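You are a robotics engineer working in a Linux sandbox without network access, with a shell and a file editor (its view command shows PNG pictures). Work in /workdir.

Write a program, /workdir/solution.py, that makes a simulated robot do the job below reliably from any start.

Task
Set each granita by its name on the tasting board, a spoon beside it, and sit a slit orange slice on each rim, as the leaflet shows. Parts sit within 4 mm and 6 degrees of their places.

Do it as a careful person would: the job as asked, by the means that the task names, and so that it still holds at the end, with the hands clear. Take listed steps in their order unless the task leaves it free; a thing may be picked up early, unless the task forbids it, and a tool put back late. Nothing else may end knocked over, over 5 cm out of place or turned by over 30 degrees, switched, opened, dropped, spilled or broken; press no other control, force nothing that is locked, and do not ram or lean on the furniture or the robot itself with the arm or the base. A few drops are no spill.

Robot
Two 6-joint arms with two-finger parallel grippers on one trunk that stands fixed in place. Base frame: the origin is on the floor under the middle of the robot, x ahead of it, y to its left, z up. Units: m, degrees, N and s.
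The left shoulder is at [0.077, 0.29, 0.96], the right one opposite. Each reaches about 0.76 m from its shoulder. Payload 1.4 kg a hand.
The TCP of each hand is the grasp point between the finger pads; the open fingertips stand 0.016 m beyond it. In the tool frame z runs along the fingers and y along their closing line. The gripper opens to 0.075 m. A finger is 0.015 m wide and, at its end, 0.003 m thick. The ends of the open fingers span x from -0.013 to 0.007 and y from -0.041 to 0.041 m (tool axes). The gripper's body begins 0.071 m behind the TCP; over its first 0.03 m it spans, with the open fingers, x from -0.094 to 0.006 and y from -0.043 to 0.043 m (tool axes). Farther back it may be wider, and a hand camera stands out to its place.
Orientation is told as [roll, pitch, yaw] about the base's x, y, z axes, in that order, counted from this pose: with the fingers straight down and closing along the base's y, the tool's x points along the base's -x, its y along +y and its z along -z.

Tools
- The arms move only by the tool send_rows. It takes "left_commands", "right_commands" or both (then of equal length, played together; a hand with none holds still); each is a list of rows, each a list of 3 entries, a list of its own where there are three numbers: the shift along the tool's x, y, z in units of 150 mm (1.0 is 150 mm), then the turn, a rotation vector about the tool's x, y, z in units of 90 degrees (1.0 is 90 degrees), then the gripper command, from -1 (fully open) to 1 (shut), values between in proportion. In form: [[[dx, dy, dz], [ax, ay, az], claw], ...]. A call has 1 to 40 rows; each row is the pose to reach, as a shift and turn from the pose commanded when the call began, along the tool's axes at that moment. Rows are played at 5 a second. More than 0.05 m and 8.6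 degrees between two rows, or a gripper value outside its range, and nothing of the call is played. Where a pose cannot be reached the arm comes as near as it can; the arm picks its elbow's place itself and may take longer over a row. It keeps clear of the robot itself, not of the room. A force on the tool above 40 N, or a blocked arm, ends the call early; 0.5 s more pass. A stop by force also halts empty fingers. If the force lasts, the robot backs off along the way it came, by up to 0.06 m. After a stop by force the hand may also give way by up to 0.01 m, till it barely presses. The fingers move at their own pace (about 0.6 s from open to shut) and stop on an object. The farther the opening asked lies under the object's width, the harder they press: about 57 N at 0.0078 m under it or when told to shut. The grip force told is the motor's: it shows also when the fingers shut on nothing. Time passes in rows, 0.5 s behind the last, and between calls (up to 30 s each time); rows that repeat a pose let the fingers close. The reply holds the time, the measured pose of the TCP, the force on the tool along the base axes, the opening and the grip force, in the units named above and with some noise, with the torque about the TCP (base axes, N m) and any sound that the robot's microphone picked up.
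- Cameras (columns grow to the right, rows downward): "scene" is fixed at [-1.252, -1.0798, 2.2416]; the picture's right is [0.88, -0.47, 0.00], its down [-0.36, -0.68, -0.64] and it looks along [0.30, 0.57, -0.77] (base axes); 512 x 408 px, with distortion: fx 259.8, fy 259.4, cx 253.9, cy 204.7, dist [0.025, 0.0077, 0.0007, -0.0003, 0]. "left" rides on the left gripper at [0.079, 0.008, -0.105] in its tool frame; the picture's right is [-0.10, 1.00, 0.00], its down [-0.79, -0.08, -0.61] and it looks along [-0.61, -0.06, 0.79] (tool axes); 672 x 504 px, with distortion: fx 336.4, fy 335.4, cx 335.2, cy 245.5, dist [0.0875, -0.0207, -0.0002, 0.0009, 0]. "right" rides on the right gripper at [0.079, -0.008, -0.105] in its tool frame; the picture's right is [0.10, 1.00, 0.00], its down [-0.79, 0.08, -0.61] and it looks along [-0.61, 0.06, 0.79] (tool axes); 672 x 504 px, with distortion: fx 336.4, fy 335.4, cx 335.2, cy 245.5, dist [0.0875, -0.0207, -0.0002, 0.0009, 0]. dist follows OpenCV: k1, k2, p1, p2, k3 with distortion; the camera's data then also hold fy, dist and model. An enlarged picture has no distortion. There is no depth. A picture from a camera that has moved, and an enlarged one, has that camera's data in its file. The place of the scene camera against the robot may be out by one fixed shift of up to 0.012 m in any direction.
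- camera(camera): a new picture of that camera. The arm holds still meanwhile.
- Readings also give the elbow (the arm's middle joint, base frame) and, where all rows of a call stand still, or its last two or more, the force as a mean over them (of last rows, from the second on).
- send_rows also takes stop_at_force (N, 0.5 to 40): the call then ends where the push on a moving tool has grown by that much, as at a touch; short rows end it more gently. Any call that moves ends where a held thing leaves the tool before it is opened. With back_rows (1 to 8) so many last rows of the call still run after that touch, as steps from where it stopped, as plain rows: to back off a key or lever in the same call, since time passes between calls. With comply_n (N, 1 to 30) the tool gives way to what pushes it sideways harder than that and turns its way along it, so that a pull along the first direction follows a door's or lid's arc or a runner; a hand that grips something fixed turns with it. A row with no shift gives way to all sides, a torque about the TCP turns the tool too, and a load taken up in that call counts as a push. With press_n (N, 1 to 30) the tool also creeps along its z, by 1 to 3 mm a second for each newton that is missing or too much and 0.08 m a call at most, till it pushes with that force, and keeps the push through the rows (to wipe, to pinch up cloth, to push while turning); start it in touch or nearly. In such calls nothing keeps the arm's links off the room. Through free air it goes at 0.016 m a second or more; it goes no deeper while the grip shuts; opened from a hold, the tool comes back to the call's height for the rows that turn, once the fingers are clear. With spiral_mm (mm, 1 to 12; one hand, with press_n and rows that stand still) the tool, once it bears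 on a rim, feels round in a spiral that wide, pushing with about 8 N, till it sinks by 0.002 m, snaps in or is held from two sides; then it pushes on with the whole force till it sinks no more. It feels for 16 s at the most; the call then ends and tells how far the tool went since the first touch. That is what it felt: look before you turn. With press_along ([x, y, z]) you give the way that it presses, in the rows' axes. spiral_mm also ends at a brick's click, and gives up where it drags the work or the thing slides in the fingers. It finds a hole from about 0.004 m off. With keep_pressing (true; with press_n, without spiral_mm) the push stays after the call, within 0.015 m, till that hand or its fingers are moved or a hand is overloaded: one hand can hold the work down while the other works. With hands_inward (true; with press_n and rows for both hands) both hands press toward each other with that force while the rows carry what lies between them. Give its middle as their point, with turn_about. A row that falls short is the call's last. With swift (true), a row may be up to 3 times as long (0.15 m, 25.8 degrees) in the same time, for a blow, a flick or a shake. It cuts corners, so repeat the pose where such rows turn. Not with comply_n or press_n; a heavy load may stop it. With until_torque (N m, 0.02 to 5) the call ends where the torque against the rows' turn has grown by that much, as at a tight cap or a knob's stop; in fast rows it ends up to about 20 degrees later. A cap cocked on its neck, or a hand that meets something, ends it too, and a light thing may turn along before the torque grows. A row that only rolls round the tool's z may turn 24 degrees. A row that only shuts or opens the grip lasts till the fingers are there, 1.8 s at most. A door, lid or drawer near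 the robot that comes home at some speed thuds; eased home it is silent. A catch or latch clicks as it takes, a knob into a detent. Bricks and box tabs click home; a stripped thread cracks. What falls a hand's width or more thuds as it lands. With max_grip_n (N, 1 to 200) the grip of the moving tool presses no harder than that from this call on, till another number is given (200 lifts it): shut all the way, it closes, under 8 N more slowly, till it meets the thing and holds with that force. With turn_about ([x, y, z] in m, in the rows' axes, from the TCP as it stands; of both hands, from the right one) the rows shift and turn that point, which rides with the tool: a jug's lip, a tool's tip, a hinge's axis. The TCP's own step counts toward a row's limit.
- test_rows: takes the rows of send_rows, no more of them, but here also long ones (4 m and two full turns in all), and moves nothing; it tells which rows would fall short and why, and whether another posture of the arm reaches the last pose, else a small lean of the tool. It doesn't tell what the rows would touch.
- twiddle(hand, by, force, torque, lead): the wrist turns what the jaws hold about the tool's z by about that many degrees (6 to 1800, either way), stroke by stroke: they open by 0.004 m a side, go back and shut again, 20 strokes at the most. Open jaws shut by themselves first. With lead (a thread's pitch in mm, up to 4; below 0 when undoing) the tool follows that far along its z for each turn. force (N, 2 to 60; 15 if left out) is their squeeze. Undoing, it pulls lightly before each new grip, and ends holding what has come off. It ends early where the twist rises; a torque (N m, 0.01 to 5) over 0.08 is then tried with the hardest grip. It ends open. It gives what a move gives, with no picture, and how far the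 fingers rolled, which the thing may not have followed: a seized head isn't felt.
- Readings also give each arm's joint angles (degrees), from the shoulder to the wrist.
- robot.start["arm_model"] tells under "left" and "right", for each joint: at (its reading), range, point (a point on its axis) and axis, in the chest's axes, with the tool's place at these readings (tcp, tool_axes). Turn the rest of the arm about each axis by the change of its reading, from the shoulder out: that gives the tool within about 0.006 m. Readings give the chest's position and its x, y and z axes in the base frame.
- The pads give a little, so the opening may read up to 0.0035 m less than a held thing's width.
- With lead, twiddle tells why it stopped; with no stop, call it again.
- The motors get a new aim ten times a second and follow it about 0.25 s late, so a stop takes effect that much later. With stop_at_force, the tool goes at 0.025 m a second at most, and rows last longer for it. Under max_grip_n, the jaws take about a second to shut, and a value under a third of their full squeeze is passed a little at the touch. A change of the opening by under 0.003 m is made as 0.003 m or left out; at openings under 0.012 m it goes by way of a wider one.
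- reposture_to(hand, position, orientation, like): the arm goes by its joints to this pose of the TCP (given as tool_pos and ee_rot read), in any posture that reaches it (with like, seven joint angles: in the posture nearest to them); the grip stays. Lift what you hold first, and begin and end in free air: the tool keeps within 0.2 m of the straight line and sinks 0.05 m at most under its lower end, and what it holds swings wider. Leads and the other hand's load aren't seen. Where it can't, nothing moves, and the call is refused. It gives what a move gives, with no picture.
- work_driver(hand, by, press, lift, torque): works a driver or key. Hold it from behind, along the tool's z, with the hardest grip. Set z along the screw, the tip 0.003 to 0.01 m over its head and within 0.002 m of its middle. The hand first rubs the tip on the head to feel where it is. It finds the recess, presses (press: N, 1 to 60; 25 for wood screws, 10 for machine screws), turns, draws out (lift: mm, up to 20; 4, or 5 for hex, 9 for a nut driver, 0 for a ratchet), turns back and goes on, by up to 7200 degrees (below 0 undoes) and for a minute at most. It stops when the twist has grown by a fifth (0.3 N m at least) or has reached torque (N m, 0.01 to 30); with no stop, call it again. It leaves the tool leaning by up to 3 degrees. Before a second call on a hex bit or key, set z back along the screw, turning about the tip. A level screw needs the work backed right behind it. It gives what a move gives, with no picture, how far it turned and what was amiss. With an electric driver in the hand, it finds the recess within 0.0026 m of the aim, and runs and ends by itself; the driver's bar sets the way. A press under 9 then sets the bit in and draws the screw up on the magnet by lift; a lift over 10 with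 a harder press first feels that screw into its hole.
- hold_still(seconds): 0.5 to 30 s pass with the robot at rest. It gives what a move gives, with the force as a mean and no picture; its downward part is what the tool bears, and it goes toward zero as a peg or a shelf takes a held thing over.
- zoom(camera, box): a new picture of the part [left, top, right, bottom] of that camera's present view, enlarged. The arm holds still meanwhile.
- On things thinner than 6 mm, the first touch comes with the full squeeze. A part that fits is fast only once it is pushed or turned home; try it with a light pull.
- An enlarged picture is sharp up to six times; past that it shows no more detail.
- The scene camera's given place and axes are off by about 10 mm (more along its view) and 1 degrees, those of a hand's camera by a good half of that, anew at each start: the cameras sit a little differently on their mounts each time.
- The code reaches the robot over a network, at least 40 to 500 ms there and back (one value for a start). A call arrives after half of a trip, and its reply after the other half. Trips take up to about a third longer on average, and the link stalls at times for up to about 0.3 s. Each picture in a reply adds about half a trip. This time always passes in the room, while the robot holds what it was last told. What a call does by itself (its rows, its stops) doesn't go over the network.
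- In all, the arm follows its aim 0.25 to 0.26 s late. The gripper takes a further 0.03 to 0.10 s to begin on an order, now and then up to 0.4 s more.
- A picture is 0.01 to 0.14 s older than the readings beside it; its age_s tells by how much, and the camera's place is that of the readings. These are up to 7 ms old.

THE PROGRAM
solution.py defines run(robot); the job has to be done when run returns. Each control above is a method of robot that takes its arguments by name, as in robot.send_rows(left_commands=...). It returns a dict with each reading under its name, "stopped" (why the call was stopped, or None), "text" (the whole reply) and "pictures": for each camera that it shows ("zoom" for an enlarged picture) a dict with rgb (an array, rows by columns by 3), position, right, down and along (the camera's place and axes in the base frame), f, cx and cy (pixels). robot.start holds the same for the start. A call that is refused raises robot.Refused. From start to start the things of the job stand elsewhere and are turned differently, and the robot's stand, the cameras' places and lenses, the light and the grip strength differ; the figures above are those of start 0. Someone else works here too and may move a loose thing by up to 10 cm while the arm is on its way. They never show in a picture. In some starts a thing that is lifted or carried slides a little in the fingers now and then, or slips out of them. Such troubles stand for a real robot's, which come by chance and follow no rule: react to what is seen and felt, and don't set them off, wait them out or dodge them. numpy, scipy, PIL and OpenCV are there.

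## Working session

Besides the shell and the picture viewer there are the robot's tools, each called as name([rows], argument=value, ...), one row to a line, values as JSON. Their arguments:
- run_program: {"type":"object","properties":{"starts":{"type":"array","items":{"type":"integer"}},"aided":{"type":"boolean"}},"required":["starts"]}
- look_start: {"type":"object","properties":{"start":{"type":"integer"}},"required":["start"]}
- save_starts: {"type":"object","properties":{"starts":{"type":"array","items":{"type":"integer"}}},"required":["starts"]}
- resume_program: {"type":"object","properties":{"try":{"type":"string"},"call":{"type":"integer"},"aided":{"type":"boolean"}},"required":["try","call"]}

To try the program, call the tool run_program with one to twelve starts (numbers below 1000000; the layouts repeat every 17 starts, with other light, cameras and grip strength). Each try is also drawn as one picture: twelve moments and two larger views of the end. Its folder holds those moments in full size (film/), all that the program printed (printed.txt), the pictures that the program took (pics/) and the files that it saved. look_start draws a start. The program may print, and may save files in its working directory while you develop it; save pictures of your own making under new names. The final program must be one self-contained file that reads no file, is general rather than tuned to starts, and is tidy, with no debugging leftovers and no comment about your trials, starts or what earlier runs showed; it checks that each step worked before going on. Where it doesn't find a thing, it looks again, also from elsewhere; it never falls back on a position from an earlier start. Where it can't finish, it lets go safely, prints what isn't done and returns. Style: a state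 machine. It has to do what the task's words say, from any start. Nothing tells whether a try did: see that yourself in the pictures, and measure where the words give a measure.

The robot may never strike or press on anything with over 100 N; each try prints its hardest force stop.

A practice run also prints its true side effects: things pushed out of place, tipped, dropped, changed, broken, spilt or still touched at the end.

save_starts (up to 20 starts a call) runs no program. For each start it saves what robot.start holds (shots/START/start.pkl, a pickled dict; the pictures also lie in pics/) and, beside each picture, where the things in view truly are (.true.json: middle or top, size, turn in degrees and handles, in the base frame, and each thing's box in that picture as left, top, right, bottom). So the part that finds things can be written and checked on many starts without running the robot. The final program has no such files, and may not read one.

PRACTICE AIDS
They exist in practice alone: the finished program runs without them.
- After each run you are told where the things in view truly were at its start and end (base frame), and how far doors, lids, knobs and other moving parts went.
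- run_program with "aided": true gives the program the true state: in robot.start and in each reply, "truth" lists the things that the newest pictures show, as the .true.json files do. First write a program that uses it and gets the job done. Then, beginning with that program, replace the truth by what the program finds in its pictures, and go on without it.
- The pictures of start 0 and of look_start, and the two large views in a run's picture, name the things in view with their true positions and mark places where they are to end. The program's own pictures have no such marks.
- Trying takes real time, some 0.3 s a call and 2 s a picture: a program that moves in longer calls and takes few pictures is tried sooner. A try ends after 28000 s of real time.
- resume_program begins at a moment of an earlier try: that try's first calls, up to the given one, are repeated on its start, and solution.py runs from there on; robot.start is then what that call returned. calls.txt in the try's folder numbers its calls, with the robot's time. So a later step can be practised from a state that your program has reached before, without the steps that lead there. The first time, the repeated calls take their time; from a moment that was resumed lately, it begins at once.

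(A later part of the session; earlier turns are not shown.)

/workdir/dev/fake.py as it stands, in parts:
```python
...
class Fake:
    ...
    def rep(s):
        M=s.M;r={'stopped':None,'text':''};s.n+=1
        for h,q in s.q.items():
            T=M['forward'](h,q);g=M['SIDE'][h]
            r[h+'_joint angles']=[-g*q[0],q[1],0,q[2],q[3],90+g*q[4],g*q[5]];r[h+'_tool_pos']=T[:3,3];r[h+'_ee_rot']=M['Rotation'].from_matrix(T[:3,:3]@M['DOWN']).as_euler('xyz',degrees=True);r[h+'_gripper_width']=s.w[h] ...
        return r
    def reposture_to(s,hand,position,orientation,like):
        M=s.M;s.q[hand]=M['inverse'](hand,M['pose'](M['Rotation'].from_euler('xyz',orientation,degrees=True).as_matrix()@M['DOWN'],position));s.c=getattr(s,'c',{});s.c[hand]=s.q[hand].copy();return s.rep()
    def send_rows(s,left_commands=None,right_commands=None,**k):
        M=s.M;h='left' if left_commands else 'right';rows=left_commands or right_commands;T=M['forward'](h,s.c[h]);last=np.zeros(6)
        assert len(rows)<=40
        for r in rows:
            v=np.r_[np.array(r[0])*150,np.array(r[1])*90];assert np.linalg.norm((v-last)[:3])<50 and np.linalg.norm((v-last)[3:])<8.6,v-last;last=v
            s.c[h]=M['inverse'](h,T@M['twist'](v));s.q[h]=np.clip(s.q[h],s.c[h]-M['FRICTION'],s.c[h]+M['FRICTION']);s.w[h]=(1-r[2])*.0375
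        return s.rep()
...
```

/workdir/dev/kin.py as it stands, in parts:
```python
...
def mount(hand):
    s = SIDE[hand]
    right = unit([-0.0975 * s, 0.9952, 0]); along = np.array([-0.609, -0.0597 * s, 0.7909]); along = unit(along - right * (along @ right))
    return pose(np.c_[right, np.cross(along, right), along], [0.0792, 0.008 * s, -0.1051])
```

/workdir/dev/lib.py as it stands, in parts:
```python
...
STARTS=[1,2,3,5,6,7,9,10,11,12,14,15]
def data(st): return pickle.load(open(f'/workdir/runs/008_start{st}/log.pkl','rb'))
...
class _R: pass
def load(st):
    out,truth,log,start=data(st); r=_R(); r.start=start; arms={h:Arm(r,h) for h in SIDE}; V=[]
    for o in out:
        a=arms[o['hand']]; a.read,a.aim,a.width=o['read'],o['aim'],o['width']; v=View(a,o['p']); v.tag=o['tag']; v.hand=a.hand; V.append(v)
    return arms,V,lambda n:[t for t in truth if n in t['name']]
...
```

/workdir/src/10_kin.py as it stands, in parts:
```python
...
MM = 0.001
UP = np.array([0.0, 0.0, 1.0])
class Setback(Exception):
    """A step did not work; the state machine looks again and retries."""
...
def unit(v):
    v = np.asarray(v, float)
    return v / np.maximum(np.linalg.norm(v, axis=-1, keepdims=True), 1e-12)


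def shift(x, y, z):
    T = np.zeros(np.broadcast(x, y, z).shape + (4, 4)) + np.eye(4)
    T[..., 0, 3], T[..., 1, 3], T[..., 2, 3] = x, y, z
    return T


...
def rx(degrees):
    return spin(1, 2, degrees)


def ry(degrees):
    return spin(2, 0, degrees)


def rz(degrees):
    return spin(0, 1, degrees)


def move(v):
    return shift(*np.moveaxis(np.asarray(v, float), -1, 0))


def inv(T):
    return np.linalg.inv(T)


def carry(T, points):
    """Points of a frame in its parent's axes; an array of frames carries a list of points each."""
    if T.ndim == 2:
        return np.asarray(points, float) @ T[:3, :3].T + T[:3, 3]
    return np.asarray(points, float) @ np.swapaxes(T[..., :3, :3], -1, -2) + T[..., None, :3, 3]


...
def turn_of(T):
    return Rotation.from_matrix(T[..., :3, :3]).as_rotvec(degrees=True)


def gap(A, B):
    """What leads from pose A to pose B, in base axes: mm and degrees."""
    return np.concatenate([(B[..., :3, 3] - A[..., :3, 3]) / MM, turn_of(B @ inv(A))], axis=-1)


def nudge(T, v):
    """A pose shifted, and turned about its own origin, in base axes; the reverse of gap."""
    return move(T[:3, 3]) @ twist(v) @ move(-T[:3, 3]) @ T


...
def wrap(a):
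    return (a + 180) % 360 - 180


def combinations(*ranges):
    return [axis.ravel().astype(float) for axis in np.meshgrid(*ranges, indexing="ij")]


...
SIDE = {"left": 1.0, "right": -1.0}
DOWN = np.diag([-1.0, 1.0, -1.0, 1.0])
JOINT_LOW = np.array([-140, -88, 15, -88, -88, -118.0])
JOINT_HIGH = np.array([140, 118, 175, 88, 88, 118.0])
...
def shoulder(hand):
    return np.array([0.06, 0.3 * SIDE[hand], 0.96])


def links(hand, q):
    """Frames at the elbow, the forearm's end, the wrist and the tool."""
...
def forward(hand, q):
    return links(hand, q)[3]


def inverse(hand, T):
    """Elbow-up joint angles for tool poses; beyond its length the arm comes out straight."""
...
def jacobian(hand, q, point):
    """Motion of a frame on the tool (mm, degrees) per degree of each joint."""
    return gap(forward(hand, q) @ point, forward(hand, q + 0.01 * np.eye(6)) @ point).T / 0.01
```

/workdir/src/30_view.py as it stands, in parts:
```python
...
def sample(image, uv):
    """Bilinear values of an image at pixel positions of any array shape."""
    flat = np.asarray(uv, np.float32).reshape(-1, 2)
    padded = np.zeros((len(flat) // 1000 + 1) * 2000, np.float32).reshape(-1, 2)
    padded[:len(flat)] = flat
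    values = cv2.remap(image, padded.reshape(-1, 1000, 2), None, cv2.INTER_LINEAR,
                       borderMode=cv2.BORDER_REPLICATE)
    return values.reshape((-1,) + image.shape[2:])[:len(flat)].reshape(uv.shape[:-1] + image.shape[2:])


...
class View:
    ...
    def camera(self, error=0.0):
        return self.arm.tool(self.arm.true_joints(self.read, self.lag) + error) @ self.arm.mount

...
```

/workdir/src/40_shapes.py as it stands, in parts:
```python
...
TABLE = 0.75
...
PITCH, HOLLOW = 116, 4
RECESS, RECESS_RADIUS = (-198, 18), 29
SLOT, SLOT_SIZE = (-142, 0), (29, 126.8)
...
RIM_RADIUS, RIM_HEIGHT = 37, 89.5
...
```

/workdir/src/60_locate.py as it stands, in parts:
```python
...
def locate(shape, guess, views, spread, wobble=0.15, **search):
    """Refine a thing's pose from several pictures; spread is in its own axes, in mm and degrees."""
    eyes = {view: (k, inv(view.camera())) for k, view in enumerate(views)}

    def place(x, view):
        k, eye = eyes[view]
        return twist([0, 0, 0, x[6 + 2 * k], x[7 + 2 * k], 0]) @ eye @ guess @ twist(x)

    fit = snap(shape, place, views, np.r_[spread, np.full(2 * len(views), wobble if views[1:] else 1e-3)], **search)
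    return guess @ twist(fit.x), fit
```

View /workdir/m.png

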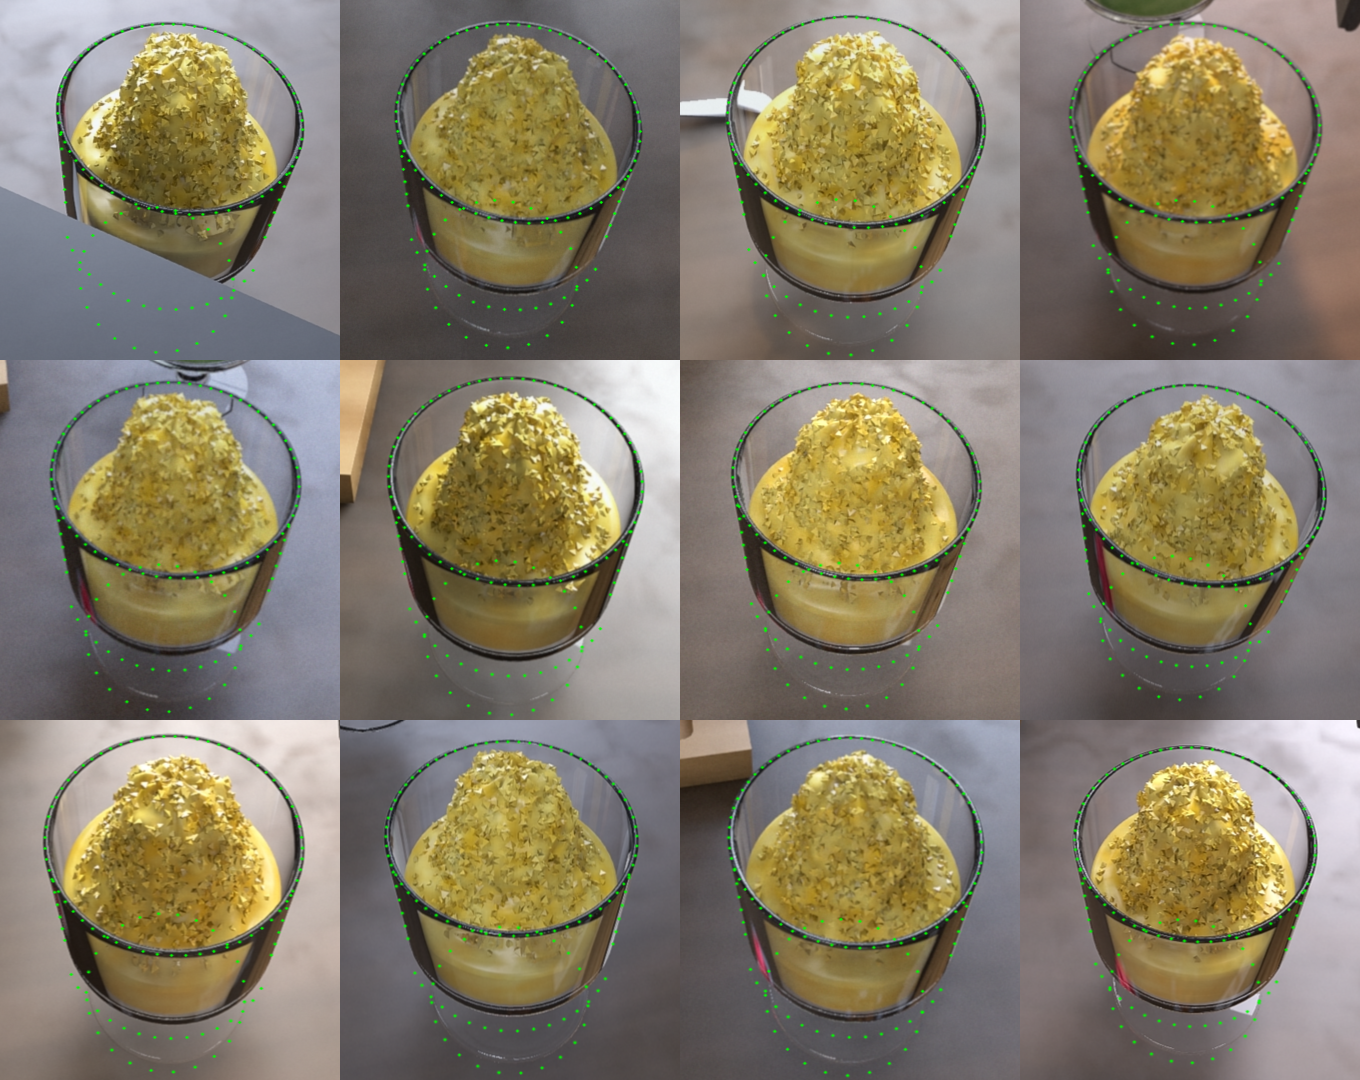

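```bash
cd /workdir && cat > src/20_arm.py <<'E'


# ---------------------------------------------------------------- one arm

OPEN = 0.075
WORKING = np.array([0, 50, 60, 40, 0, 0.0])              # a posture in the middle of the work
FRICTION = np.array([0.6, 1.8, 1.2, 1.4, 1.35, 0.9])     # degrees that a moving joint trails its aim
WIND_UP = np.array([0.43, 0.06, 0.06, 0.05, 0.15, 0.1])  # share of a motor's lag by which its gears wind up
GIVE = np.array([0.7, 0.7, 0.7, 5.7, 5.7, 5.7])          # degrees that a joint gives way per N m


class Arm:
    """Moves a soft arm by joint angles, making up for friction, sag and reading errors."""

    def __init__(self, robot, hand):
        self.robot, self.hand = robot, hand
        self.offset, self.gain, self.droop = np.zeros(6), np.zeros(6), 0.0
        self.wind_up, self.base = WIND_UP, np.eye(4)
        self.friction = FRICTION.copy()
        self.sag = np.zeros(6)       # lead of the aim that is neither friction nor load
        self.way = np.zeros(6)       # direction in which each joint was last sent
        self.weight, self.load_at = 0.0, np.eye(4)
        self.opening = OPEN
        self.take(robot.start)
        self.aim, self.aim_known = self.read.copy(), False
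        self.told_mounts = [inv(forward(hand, self.read)) @ camera_pose(robot.start["pictures"][hand])]
        self.mount = self.told_mounts[0]

    def take(self, reply):
        """Keep a reply's readings; the tool's pose sharpens the rounded joint angles."""
        s, a = SIDE[self.hand], reply[self.hand + "_joint angles"]
        self.read = np.array([-s * a[0], a[1], a[3], a[4], s * (a[5] - 90), s * a[6]])
        roll, pitch, yaw = reply[self.hand + "_ee_rot"]
        self.sharpen(move(reply[self.hand + "_tool_pos"]) @ rz(yaw) @ ry(pitch) @ rx(roll) @ DOWN, np.eye(4), 0.04)
        self.width = reply[self.hand + "_gripper_width"]

    def sharpen(self, told, point, spread):
        weight = 1 / np.array([0.15, 0.15, 0.15, 0.06, 0.06, 0.06])
        J = jacobian(self.hand, self.read, point) * weight[:, None]
        miss = gap(forward(self.hand, self.read) @ point, told) * weight
        self.read = self.read + np.linalg.solve(J.T @ J + np.eye(6) / spread ** 2, J.T @ miss)

    def picture(self, box=None):
        """A picture, whole or enlarged; the camera pose that it tells brings the readings up to date."""
        if box is None:
            picture = self.robot.camera(camera=self.hand)["pictures"][self.hand]
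        else:
            picture = self.robot.zoom(camera=self.hand, box=box)["pictures"]["zoom"]
        told = camera_pose(picture)
        self.told_mounts.append(inv(forward(self.hand, self.read)) @ told)
        self.sharpen(told, np.median(self.told_mounts, axis=0), 0.15)
        return picture

    def lag(self):
        return np.clip(self.aim - self.read, -FRICTION, FRICTION)

    def error(self, q):
        """True joint angles less their readings, in a posture."""
        droop = self.droop * np.sin(np.radians(q[..., 1:4].sum(axis=-1, keepdims=True)))
        return self.offset + self.gain * np.sin(np.radians(q - WORKING)) + droop * [0, 0, 0, 1, 0, 0]

    def true_joints(self, read, lag):
        return read + self.error(read) - self.wind_up * lag

    def joints(self):
        return self.true_joints(self.read, self.lag())

    def tool(self, q=None):
        return self.base @ forward(self.hand, self.joints() if q is None else q)

    def solve(self, T):
        return inverse(self.hand, inv(self.base) @ T)

    def spare(self, q):
        """Degrees that each joint has left to its nearer end, by its true angle and by its reading."""
        read = q - self.error(q)
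        return np.minimum(np.minimum(q, read) - JOINT_LOW, JOINT_HIGH - np.maximum(q, read))

    def reposture(self, q):
        """Go through free air to a posture; afterwards the commanded pose is known."""
        s, aim = SIDE[self.hand], np.clip(q - self.error(q), JOINT_LOW + 1, JOINT_HIGH - 1)
        T = forward(self.hand, aim)
        like = np.array([-s * aim[0], aim[1], 0, aim[2], aim[3], 90 + s * aim[4], s * aim[5]])
        self.way = np.sign(aim - self.read)
        self.finish(self.robot.reposture_to(
            hand=self.hand, position=T[:3, 3].tolist(), like=like.tolist(),
            orientation=Rotation.from_matrix((T @ DOWN)[:3, :3]).as_euler("xyz", degrees=True).tolist()), aim)
        self.aim_known = True

    def finish(self, reply, aim):
        self.take(reply)
        self.aim = aim
        if reply["stopped"]:
            self.aim, self.aim_known = self.read.copy(), False
            raise Setback(f"the {self.hand} arm was stopped: {reply['stopped']}")

    def play(self, aims, openings=None, **options):
        """Send joint aims as rows, with steps split where a row would be too long."""
        openings = [self.opening] * len(aims) if openings is None else openings
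        steps, last = [], self.aim
        for aim, opening in zip(np.clip(aims, JOINT_LOW + 0.5, JOINT_HIGH - 0.5), openings):
            d = gap(forward(self.hand, last), forward(self.hand, aim))
            n = int(max(np.linalg.norm(d[:3]) / 46, np.linalg.norm(d[3:]) / 7.6)) + 1
            steps += [(last + (aim - last) * k / n, opening) for k in range(1, n + 1)]
            last = aim
        while steps:
            base, rows = inv(forward(self.hand, self.aim)), []
            for aim, opening in steps[:40]:
                D = base @ forward(self.hand, aim)
                rows.append([(D[:3, 3] / 0.15).tolist(), (turn_of(D) / 90).tolist(),
                             float(np.clip(1 - 2 * opening / OPEN, -1, 1))])
                if np.linalg.norm(turn_of(D)) > 80:
                    break
            aim, self.opening = steps[len(rows) - 1]
            steps = steps[len(rows):]
            self.finish(self.robot.send_rows(**{self.hand + "_commands": rows}, **options), aim)

    def aim_for(self, q, way):
        """The aim that holds a posture against sag and load, and leads it by so much of the friction."""
        lever = jacobian(self.hand, q, self.load_at)[2] * MM * np.degrees(1) if self.weight else 0
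        return q - self.error(q) + self.sag + self.weight * lever * GIVE + way * self.friction

    def follow(self, path, learn=0.0, urge=0.0):
        """Run along true joint angles, one per row; learn is how far to trust the end for the next move."""
        path = np.vstack([self.joints(), path])
        busy = np.abs(path - path[0]).max(axis=0) > 0.04
        aims = []
        for before, q in zip(path, path[1:]):
            self.way = np.where(busy & (np.abs(q - before) > 0.003), np.sign(q - before), self.way)
            aims += [self.aim_for(before, 0.6 * self.way)] * (not aims)
            aims.append(self.aim_for(q, self.way * np.where(busy, 1 + urge, 0.6)))
        self.play(aims + aims[-1:])
        moved = busy & (np.abs(self.joints() - path[0]) > 0.05)
        extra = np.clip(self.aim - self.aim_for(self.joints(), self.way), -0.8, 0.8) * moved * learn
        self.sag += 0.7 * extra
        self.friction = np.clip(self.friction + 0.3 * self.way * extra, 0.5 * FRICTION, 1.6 * FRICTION)
        return busy & ~moved

    def sweep(self, knots, speed=30.0, learn=0.3):
        """Pass through close-set postures at an even pace in mm a row, easing in and out."""
        knots = np.vstack([self.joints(), knots])
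        tools = forward(self.hand, knots)
        steps = gap(tools[:-1], tools[1:])
        along = np.r_[0, np.cumsum(1e-6 + np.max([
            np.linalg.norm(steps[:, :3], axis=1), 5 * np.linalg.norm(steps[:, 3:], axis=1),
            0.2 * speed * np.abs(np.diff(knots, axis=0)).max(axis=1)], axis=0))]
        n = int(along[-1] / speed + min(3, along[-1] / 4)) + 1
        pace = np.minimum(1, np.minimum(np.arange(1, n + 1) / 3, (np.arange(n, 0, -1) / 4) ** 1.5))
        at = np.cumsum(pace) / pace.sum() * along[-1]
        self.sag *= 0.5 + 0.5 * np.exp(-along[-1] / 200)
        self.follow(np.array([np.interp(at, along, j) for j in knots.T]).T, learn)

    def line(self, A, B):
        """Postures along the straight way between two tool poses."""
        d = gap(A, B)
        n = int(max(np.linalg.norm(d[:3]) / 10, np.linalg.norm(d[3:]) / 4)) + 1
        return self.solve(np.array([nudge(A, d * k / n) for k in range(1, n + 1)]))

    def glide(self, T, speed=8.0, learn=0.6):
        knots = self.line(self.tool(), T)
        if self.spare(knots[-1]).min() < -1:
            raise Setback(f"the way is beyond the {self.hand} arm's reach")
        self.sweep(knots, speed, learn)

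    def settle(self, goal, within=(0.8, 0.8, 0.8), turn=1.2, point=np.eye(4), axes=np.eye(4), tries=7):
        """Nudge as few joints as will do until a frame on the tool is at its goal, within mm along axes."""
        weight = linalg.block_diag(axes[:3, :3].T / np.c_[list(within)], np.eye(3) / turn)
        used = np.array(list(itertools.product((0, 1), repeat=6))[1:])
        urge = np.zeros(6)
        for _ in range(tries):
            q = self.joints()
            miss = weight @ gap(self.tool() @ point, goal)
            if np.abs(miss).max() < 1:
                break
            J = weight @ jacobian(self.hand, q, point)
            K = np.swapaxes(J * used[:, None], 1, 2)
            steps = np.linalg.solve(K @ J * used[:, None] + 0.03 * np.eye(6), (K @ miss)[..., None])[..., 0]
            costs = np.sum((miss - steps @ J.T) ** 2, axis=1) + used @ (0.1 * np.linalg.norm(J, axis=0)) ** 2
            step = steps[np.argmin(costs + 1e3 * (np.abs(steps).max(axis=1) < 0.06))]
            urge = urge * (np.sign(step) == self.way)
            stuck = self.follow([q + 0.6 * step, q + step], 0.8, urge)
            urge = (urge + 0.1) * stuck
        return np.abs(weight @ gap(self.tool() @ point, goal)).max()

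    def jaws(self, opening, rows=1):
        """Set the fingers' opening, in several rows to let go gently; the joints rest meanwhile."""
        self.play([self.aim_for(self.joints(), 0.4 * self.way)] * (rows + 1),
                  list(np.linspace(self.width, opening, rows + 1)[1:]) + [opening])

    def grip(self, force):
        self.play([self.aim_for(self.joints(), 0.4 * self.way)])
        self.play([self.aim] * 3, [0.0] * 3, max_grip_n=force)


def camera_pose(picture):
    U, _, V = np.linalg.svd(np.c_[picture["right"], picture["down"], picture["along"]])
    T = move(picture["position"])
    T[:3, :3] = U @ V
    return T
E
sed -i 's/JOINT_LOW = np.array(\[-140, -88, 15,/JOINT_LOW = np.array([-140, -88, 20,/' src/10_kin.py
cat > src/70_space.py <<'E'


# ---------------------------------------------------------------- free space

# A solid is (low corner, high corner) in mm: a box if these are x, y, z, a ring or disc if they are radius, z.
SOLIDS = {
    "spoon": [((-59, -5, 0), (-25, 5, 6)), ((-25, -3, 0), (22, 3, 8.5)), ((22, -12.3, 0), (59, 12.3, 8))],
    "glass": [((35.5, 45), (38, 90)), ((-9, 40), (36, 69)), ((-9, 69), (25, 78)), ((-9, 78), (20.5, 94)),
              ((-9, 94), (17, 101)), ((-9, 101), (11, 107)), ((-9, 0), (8, 40)), ((-9, 0), (27, 5))],
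    "slice": [((-9, -1.5), (16, 1.5))],
    "rail": [((-75, -22, 0), (75, 22, 4)), ((-75, -1, 0), (75, 1, 34))],
    "rest": [((-85, -52, 0), (85, 52, 6)), ((-85, 30, 0), (85, 52, 14)), ((-85, -52, 0), (85, -30, 14))],
    "board": [((-245, -75, -18), (245, 75, -4)), ((-245, 63, -4), (245, 75, 0)), ((-245, -75, -4), (245, -63, 0))]
    + [((-243.5 + k * PITCH, -75, -4), (min(245, -156.5 + k * PITCH), 75, 0)) for k in range(5)],
    "leaflet": [((-290, 0, 0), (290, 200, 290))],
    "link": [((-9, -65), (75, 65))],
}


def distance(points, things):
    """Distance in mm from each point to the table or the nearest of the (kind, pose) things."""
    flat = points.reshape(-1, 3)
    least = (flat[:, 2] - TABLE) / MM
    for kind, pose in things:
        size = np.linalg.norm(np.abs(SOLIDS[kind]).max(axis=(0, 1))) * MM
        near = np.flatnonzero(np.sum((flat - pose[:3, 3]) ** 2, axis=1) < (size + 0.075) ** 2)
        local = carry(inv(pose), flat[near]) / MM
        if len(SOLIDS[kind][0][0]) == 2:
            local = np.c_[np.hypot(local[:, 0], local[:, 1]), local[:, 2]]
        for low, high in SOLIDS[kind]:
            out = np.maximum(low - local, local - high)
            least[near] = np.minimum(least[near], np.linalg.norm(np.maximum(out, 0), axis=1) + np.minimum(out.max(axis=1), 0))
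    return least.reshape(points.shape[:-1])


def hand_balls(width):
    """Balls (x, y, z, radius in mm) that cover the hand, with more room the farther from the fingertips."""
    balls = []
    for z, count in ((9, 4), (4, 4), (-2, 4), (-9, 5), (-17, 5), (-27, 5), (-38, 5), (-50, 5), (-63, 5)):
        r = np.interp(-z, [-9, 2, 15, 34, 63], [1, 2, 3.1, 7, 13])
        for x in np.linspace(8.3 - r, -6 + 0.9 * (z - 9) + r, count):
            balls += [(x, side * (width / MM / 2 + r), z, r + max(0, -z - 9) * 0.08) for side in (1, -1)]
    balls += [(x, y, -82, 22) for x in (-10, -44, -78) for y in (-34, 0, 34)]
    balls += [(-44, 0, -120, 40), (-44, 0, -166, 50), (76, 0, -122, 26), (42, 0, -130, 14), (12, 0, -130, 14)]
    return np.array(balls)


def arm_points(arm, q):
    elbow, end, wrist, tool = (link[..., :3, 3] for link in links(arm.hand, q))
    return np.stack([elbow, (2 * elbow + end) / 3, (elbow + 2 * end) / 3, end, wrist, (wrist + 2 * tool) / 3], axis=-2)


def clearance(arm, q, width, things, load=None):
    """Least room in mm that hand, arm and load (points in tool axes) have in each posture."""
    balls = hand_balls(width)
    if load is not None:
        balls = np.vstack([balls, np.c_[load / MM, np.ones(len(load))]])
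    points = np.concatenate([carry(arm.tool(q), balls[:, :3] * MM), arm_points(arm, q)[:, :4]], axis=1)
    return (distance(points, things) - np.r_[balls[:, 3], 55, 45, 45, 50]).min(axis=1)


def strain(arm, q):
    """How awkward postures are: near the joints' ends, nearly stretched or near the trunk."""
    spare = arm.spare(q)
    cost = np.sum(np.maximum(0, 1 - spare / [15, 15, 25, 14, 18, 14]) ** 2 * [3, 3, 8, 3, 3, 3], axis=-1)
    points = np.concatenate([arm_points(arm, q)[..., 3:, :], (arm.tool(q) @ arm.mount)[..., None, :3, 3]], axis=-2)
    trunk = np.hypot(points[..., 0], np.maximum(0, np.abs(points[..., 1]) - 0.3)).min(axis=-1)
    return np.where((spare.min(axis=-1) > 3.5) & (trunk > 0.17), cost, np.inf)


def route(arm, goal, things, room, load=None, level=False):
    """Postures that lead to a goal posture with so much room; level keeps a load upright."""
    def stations(q):
        T = arm.tool(q)
        back = unit((shoulder(arm.hand) - T[:3, 3]) * [1, 1, 0])
        rise, pull = np.array([(30, 0), (35, 15), (35, 70), (35, 130), (80, 25), (80, 90), (140, 45), (140, 110)]).T * MM
        raised = arm.solve(move(rise[:, None] * UP + pull[:, None] * back) @ T)
        raised = np.vstack([raised] + [q - [0, lift, -0.5 * lift, 0.3 * lift, 0, 0] for lift in (12, 25) if not level])
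        return [q] + list(raised[np.isfinite(strain(arm, raised))])

    def leg(a, b):
        return arm.line(arm.tool(a), arm.tool(b)) if level else np.linspace(a, b, int(length(a, b) / 12) + 2)[1:]

    def length(a, b):
        return np.linalg.norm((a - b) * [10, 9, 6, 4, 3, 2])

    start = arm.joints()
    ends = np.minimum(room, clearance(arm, np.array([start, goal]), arm.width, things, load) - 1)
    options = sorted(itertools.product(stations(start), stations(goal)),
                     key=lambda via: 1.2 * length(start, via[0]) + length(*via) + 1.2 * length(via[1], goal))
    for first, second in options:
        knots = np.vstack([leg(start, first), leg(first, second), leg(second, goal)])
        tips = arm.tool(np.vstack([start, knots]))[:, :3, 3]
        gone = np.cumsum(np.linalg.norm(np.diff(tips, axis=0), axis=1)) / MM
        needed = np.min([room + 0 * gone, ends[0] + 0.15 * gone, ends[1] + 0.15 * (gone[-1] - gone)], axis=0)
        reachable = arm.spare(knots).min() >= min(2, arm.spare(start).min(), arm.spare(goal).min()) - 0.5
        if reachable and (clearance(arm, knots, arm.width, things, load) >= needed).all():
            return knots
    raise Setback(f"the {arm.hand} arm has no free way")


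def viewpoint(arm, at, things, reach=0.26, elevation=60, heading=None, roll=None, room=22):
    """Cost and posture for seeing a point clear of the fingers, as near as can be to the wishes given."""
    headings, elevations, rolls, scales = combinations(
        range(-150, 121, 15), range(15, 91, 7), range(-90, 91, 22), (0.85, 1, 1.2, 1.5, 1.9))
    tools = (move(at) @ rz(headings) @ ry(elevations - 90) @ rz(rolls) @ shift(0, 0, reach * scales)
             @ ry(17) @ DOWN @ move(-arm.mount[:3, 3]))
    q = arm.solve(tools)
    cost = np.abs(elevations - elevation) / 10 + 6 * np.abs(np.log(scales)) + np.abs(q - arm.joints()).max(axis=1) / 120
    cost += np.abs(q[:, 4]) / 100 + (np.abs(rolls) / 100 if roll is None else np.abs(rolls - roll) / 15)
    cost += 0 if heading is None else np.abs(wrap(headings - heading)) / 15
    near = np.flatnonzero(arm.spare(q).min(axis=1) > 3.5)
    cost = cost[near] + 2 * strain(arm, q[near])
    order = np.argsort(cost)[:min(400, np.isfinite(cost).sum())]
    for batch in np.array_split(order, 8):
        postures = q[near[batch]]
        eyes = (arm.tool(postures) @ arm.mount)[:, None, :3, 3]
        sight = at + unit(eyes - at) * np.arange(0.065, 0.2, 0.015)[:, None]
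        free = (clearance(arm, postures, arm.width, things) > room) & (distance(sight, things).min(axis=1) > 8)
        if free.any():
            return cost[batch][free][0], postures[free][0]
    return np.inf, None
E
cat > src/75_plan.py <<'E'


# ---------------------------------------------------------------- choosing grips

# Grips are tool poses in a thing's frame; turns are the thing's symmetries; opening is the fingers' gap beside it.
Grips = collections.namedtuple("Grips", "poses costs turns opening room")


def fingertip(tilt):
    """The tool tilted toward +x, with the lower corner of its fingertips at the origin."""
    return ry(-tilt) @ DOWN @ shift(np.interp(tilt, [-10, 10], [0.004, -0.008]), 0, -0.010)


def spoon_grips():
    """Across the handle's arch, from either end."""
    along, heading, tilt, lean = combinations((-32, -20, -8, 2), (0, 180), range(-30, 61, 5), (-10, 0, 10))
    poses = shift(along * MM, 0, 0.006) @ rz(heading) @ rx(lean) @ shift(0, 0, -0.0042) @ fingertip(tilt)
    costs = ((along + 5) / 16) ** 2 + np.abs(lean) / 5 + np.maximum(0, tilt - 40) / 15 + np.maximum(0, 20 - tilt) / 40
    return Grips(poses, costs, np.eye(4)[None], 0.016, 0.0)


def glass_grips():
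    """A pinch on the wall at either side, between the rim and the granita."""
    side, tilt = combinations((1, -1), range(10, 76, 5))
    poses = shift(0, side * 0.037, 0.09) @ rx(-3 * side) @ shift(0, 0, -0.014) @ fingertip(tilt)
    return Grips(poses, np.abs(tilt - 45) / 20, rz(np.arange(0, 360, 8)), 0.014, 0.5)


def slice_grips():
    """Across the peel, leaning out from the glass so that the inner finger stays above the granita."""
    heading, lean, tilt = combinations((90, -90), range(20, 66, 5), range(-50, 71, 5))
    poses = rx(-90) @ ry(-lean) @ rz(heading) @ shift(0, 0, -0.0055) @ fingertip(tilt)
    costs = np.abs(lean - 45) / 30 + np.maximum(0, tilt - 50) / 8 + np.maximum(0, -tilt) / 20
    return Grips(poses, costs, ry(np.array([0, 180])), 0.037, -3.0)


GRIPS = {"spoon": spoon_grips(), "glass": glass_grips(), "slice": slice_grips()}
HOVER = {"spoon": 0.02, "glass": 0.026, "slice": 0.028}
Leg = collections.namedtuple("Leg", "cost arm grip start end")


def grip_costs(arm, kind, pose, things, wanted=None):
    """For each grip, what it costs at a thing's pose, and with which of the thing's symmetries."""
    grips = GRIPS[kind]
    tools = (pose @ grips.turns)[None] @ grips.poses[:, None]
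    q = arm.solve(np.array([tools, shift(0, 0, HOVER[kind]) @ tools]))
    costs = np.full(tools.shape[:2], np.inf)
    near = (arm.spare(q).min(axis=(0, 3)) > 3.5) & (True if wanted is None else wanted[:, None])
    if near.any():
        room = np.minimum(*(clearance(arm, level[near], grips.opening, things) for level in q)) - grips.room
        costs[near] = strain(arm, q[:, near]).max(axis=0) + np.where(room > 0, 4 * np.exp(-np.abs(room) / 2.5), np.inf)
    return costs.min(axis=1), grips.turns[costs.argmin(axis=1)]


def best_leg(arms, kind, start, end, things):
    """The easiest way to take a thing from one pose to another in one grip."""
    legs = []
    for arm in arms:
        at_start, start_turns = grip_costs(arm, kind, start, things)
        at_end, end_turns = grip_costs(arm, kind, end, things, np.isfinite(at_start))
        costs = at_start + at_end + GRIPS[kind].costs
        k = costs.argmin()
        legs.append(Leg(costs[k], arm, GRIPS[kind].poses[k], start @ start_turns[k], end @ end_turns[k]))
    return min(legs, key=lambda leg: leg.cost)
E
cat >> src/40_shapes.py <<'E'


def slot_pose(k):
    return shift((SLOT[0] + k * PITCH) * MM, SLOT[1] * MM, -HOLLOW * MM) @ rz(90)


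def recess_pose(k):
    return shift((RECESS[0] + k * PITCH) * MM, RECESS[1] * MM, -HOLLOW * MM)


# A slice's z is its normal and its slit opens toward -y.
SLICE_RADIUS, SLIT_END = 16, 3
ON_RIM = shift(-RIM_RADIUS * MM, 0, (90 - SLIT_END) * MM) @ rx(90)
E
cat > dev/feas.py <<'E'
exec(open('dev/lib.py').read())
NAMES=['passion','raspberry','mint','coffee']
def layout(st):
    r=_R();r.start=pickle.load(open(f'shots/{st}/start.pkl','rb'));arms=[Arm(r,h) for h in SIDE]
    T=data(st)[1] if st in STARTS else list({(t['name'],tuple(t['centre'])):t for f in glob.glob(f'shots/{st}/pics/*.true.json') for t in json.load(open(f))['things']}.values())
    get=lambda n:[t for t in T if n in t['name']]
    at=lambda t,z,dy=0:move(t['centre'][:2]+[z])@rz(t['yaw']+dy)
    B=at(get('board')[0],.768)
    fixed=[('board',B),('leaflet',B@shift(0,.095,-.018)@rx(-10))]+[('rail',at(t,.75)) for t in get('rail')]+[('rest',at(t,.75)) for t in get('spoon rest')]
    return arms,B,fixed,[at(t,t['centre'][2]-.004,180) for t in get('tasting spoon')],[at(get(n)[0],.75) if get(n) else None for n in NAMES],[fixed[2][1]@shift(x,0,.031)@rz(90)@rx(90) for x in (-.054,-.018,.018,.054)]
def desc(l,kind):
    if not np.isfinite(l.cost): return '  --- '
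    T=l.end@l.grip; s='%s%.1f'%(l.arm.hand[0],l.cost)
    if kind=='slice': s+='(L%.0f c%.0f)'%(np.degrees(np.arcsin(abs(T[2,1]))),clearance(l.arm,l.arm.solve(T)[None],.037,things)[0])
    else: s+='(t%.0f)'%np.degrees(np.arccos(-T[2,2]))
    return s+'e%.0f'%l.arm.solve(shift(0,0,HOVER[kind])@np.array([l.start,l.end])@l.grip)[:,2].min()
if __name__=='__main__':
  for st in range(17):
    arms,B,fixed,sp,gl,sl=layout(st);o=[]
    G=[('glass',g) for g in gl if g is not None];S=[('slice',s) for s in sl]
    if 's' in sys.argv[1]:
      for k,s in enumerate(sp): o.append(desc(best_leg(arms,'spoon',s,B@slot_pose(k),fixed+G+S),'spoon'))
    if 'g' in sys.argv[1]:
      for k,g in enumerate(gl):
        if g is not None: o.append(desc(best_leg(arms,'glass',g,B@recess_pose(k),fixed+S+[t for t in G if t[1] is not g and k in(0,3)]),'glass'))
    if 'o' in sys.argv[1]:
      for k in range(4):
        things=fixed+[('glass',B@recess_pose(j)) for j in range(4)]+[t for t in S if t[1] is not sl[k]]
        o.append(desc(best_leg(arms,'slice',sl[k],B@recess_pose(k)@ON_RIM,things),'slice'))
    print(st,*o)
E
time python3 dev/feas.py sg; python3 dev/feas.py o
```

```text
0 l4.1(t40)e35 r1.9(t40)e57 r1.9(t35)e66 r1.9(t35)e71 r0.9(t60)e42 l0.5(t55)e51 r0.5(t55)e47 r1.5(t75)e44
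1 l3.5(t40)e48 r1.9(t35)e100 r2.1(t15)e116 r3.0(t10)e116 r0.0(t45)e52 l1.3(t70)e51 r0.0(t45)e124 l0.8(t60)e45
2 l10.9(t36)e30 r1.9(t40)e50 r1.9(t35)e64 r1.9(t35)e73 r1.1(t65)e43 l0.0(t45)e46 r0.0(t45)e53   --- 
3 l6.2(t51)e48 r2.4(t45)e42 r1.9(t40)e47   ---  r1.5(t70)e41 l1.0(t65)e47 r0.3(t50)e44 r0.8(t60)e49
4 l2.2(t40)e40 r1.9(t40)e55 r1.9(t35)e65 r1.9(t35)e70 r1.0(t65)e51 l0.5(t55)e53 r0.0(t45)e50 r0.5(t55)e47
5 r4.1(t40)e32 r1.9(t35)e55 r1.9(t35)e67 r3.6(t35)e64 r0.5(t55)e48 l0.8(t60)e44 r0.0(t45)e68 r1.6(t75)e42
6 l1.9(t40)e52 r2.0(t40)e43 r1.9(t35)e58 r5.2(t40)e86 r1.3(t70)e45 l0.3(t50)e47 r0.0(t45)e58 r0.8(t60)e54
7 l3.6(t40)e54 r2.2(t45)e49 r1.9(t35)e55 r1.9(t35)e67 r1.5(t75)e47 l0.8(t60)e45 r0.9(t60)e42   --- 
8 l4.6(t40)e35 r1.9(t40)e51 r1.9(t35)e60 r1.9(t35)e64 r1.0(t65)e48 l0.5(t55)e47 r0.0(t45)e60 r0.3(t50)e51
9   ---  r2.2(t40)e44 r1.9(t35)e59 r1.9(t35)e67 r1.3(t70)e47 l0.3(t50)e49 r0.6(t55)e42 r1.3(t70)e46
10 l5.1(t40)e47 l3.0(t55)e46 r2.6(t50)e48 r1.9(t40)e46   ---  l0.5(t55)e47 r0.8(t60)e46   --- 
11   ---    ---  r2.5(t45)e41 r1.9(t40)e51   ---  l1.0(t65)e44 r0.8(t60)e47   --- 
12 l1.9(t35)e45 r1.9(t40)e50 r1.9(t35)e65   ---  r1.1(t65)e43 l0.1(t45)e42 r0.0(t45)e56 r0.3(t50)e44
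13 l2.2(t40)e40 r2.0(t40)e42 r1.9(t35)e59 r1.9(t35)e70 r1.3(t70)e44 l0.5(t55)e46 r0.0(t45)e59 r0.5(t55)e46
14 r2.9(t40)e43 r1.9(t35)e54 r1.9(t35)e66 r1.9(t35)e63 r0.5(t55)e47 l0.7(t55)e41 r1.3(t70)e49 r0.3(t50)e50
15 l3.0(t40)e42 l9.6(t46)e30 r2.4(t45)e42 r1.9(t40)e52   ---  l0.5(t55)e46 r0.8(t60)e48 r0.5(t55)e45
16 l6.8(t41)e39 r2.0(t40)e43 r1.9(t35)e59 r1.9(t35)e69 r1.3(t70)e45 l0.3(t50)e53 r0.0(t45)e59 r1.7(t75)e41
0 l0.7(L50 c3)e51   ---  r1.6(L40 c1)e52 r1.1(L40 c1)e71
1   ---  l1.7(L40 c1)e52 l1.1(L40 c1)e51 r1.1(L40 c1)e103
2 l1.1(L55 c4)e48   ---  r2.0(L40 c1)e39 r1.1(L40 c1)e66
3 l8.4(L30 c-2)e30 l6.8(L30 c-2)e32 r9.5(L30 c-2)e25 r1.1(L40 c1)e45
4 l6.2(L30 c-2)e41 l4.6(L30 c-2)e45 r2.1(L40 c1)e50 r1.1(L40 c1)e69
5 l0.5(L45 c2)e57 l1.1(L40 c1)e56 r1.1(L40 c1)e55 r1.1(L40 c1)e77
6 l0.5(L45 c2)e62 l2.4(L35 c-0)e43 r3.8(L35 c-0)e36 r1.1(L40 c1)e61
7 l0.5(L45 c2)e68 l1.1(L40 c1)e76 l1.1(L40 c1)e54 r1.1(L40 c1)e55
8 l0.5(L45 c2)e59 l1.1(L40 c1)e69 r1.6(L40 c1)e47 r1.1(L40 c1)e66
9 l3.6(L35 c-0)e41 l3.2(L35 c-0)e43 l3.2(L35 c-0)e43 r1.1(L40 c1)e62
10 l0.5(L45 c2)e49 l1.2(L40 c1)e48   ---  r6.0(L35 c-0)e30
11 l1.1(L40 c1)e43 l1.6(L40 c1)e52 l1.6(L40 c1)e47 r3.6(L40 c1)e39
12 l3.3(L35 c-0)e48 l3.1(L35 c-0)e50 r2.1(L40 c1)e39 r1.1(L40 c1)e66
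13 l0.9(L40 c1)e51 l1.1(L40 c1)e46 l1.6(L40 c1)e54 r1.1(L40 c1)e61
14 l2.1(L65 c2)e48   ---  r1.1(L40 c1)e55 r1.1(L40 c1)e76
15 l3.6(L65 c2)e40   ---    ---    --- 
16 l0.5(L45 c2)e65 l1.1(L40 c1)e76 l1.1(L40 c1)e57 r1.1(L40 c1)e61
real	0m15.037s
user	0m13.511s
sys	0m0.817s
```

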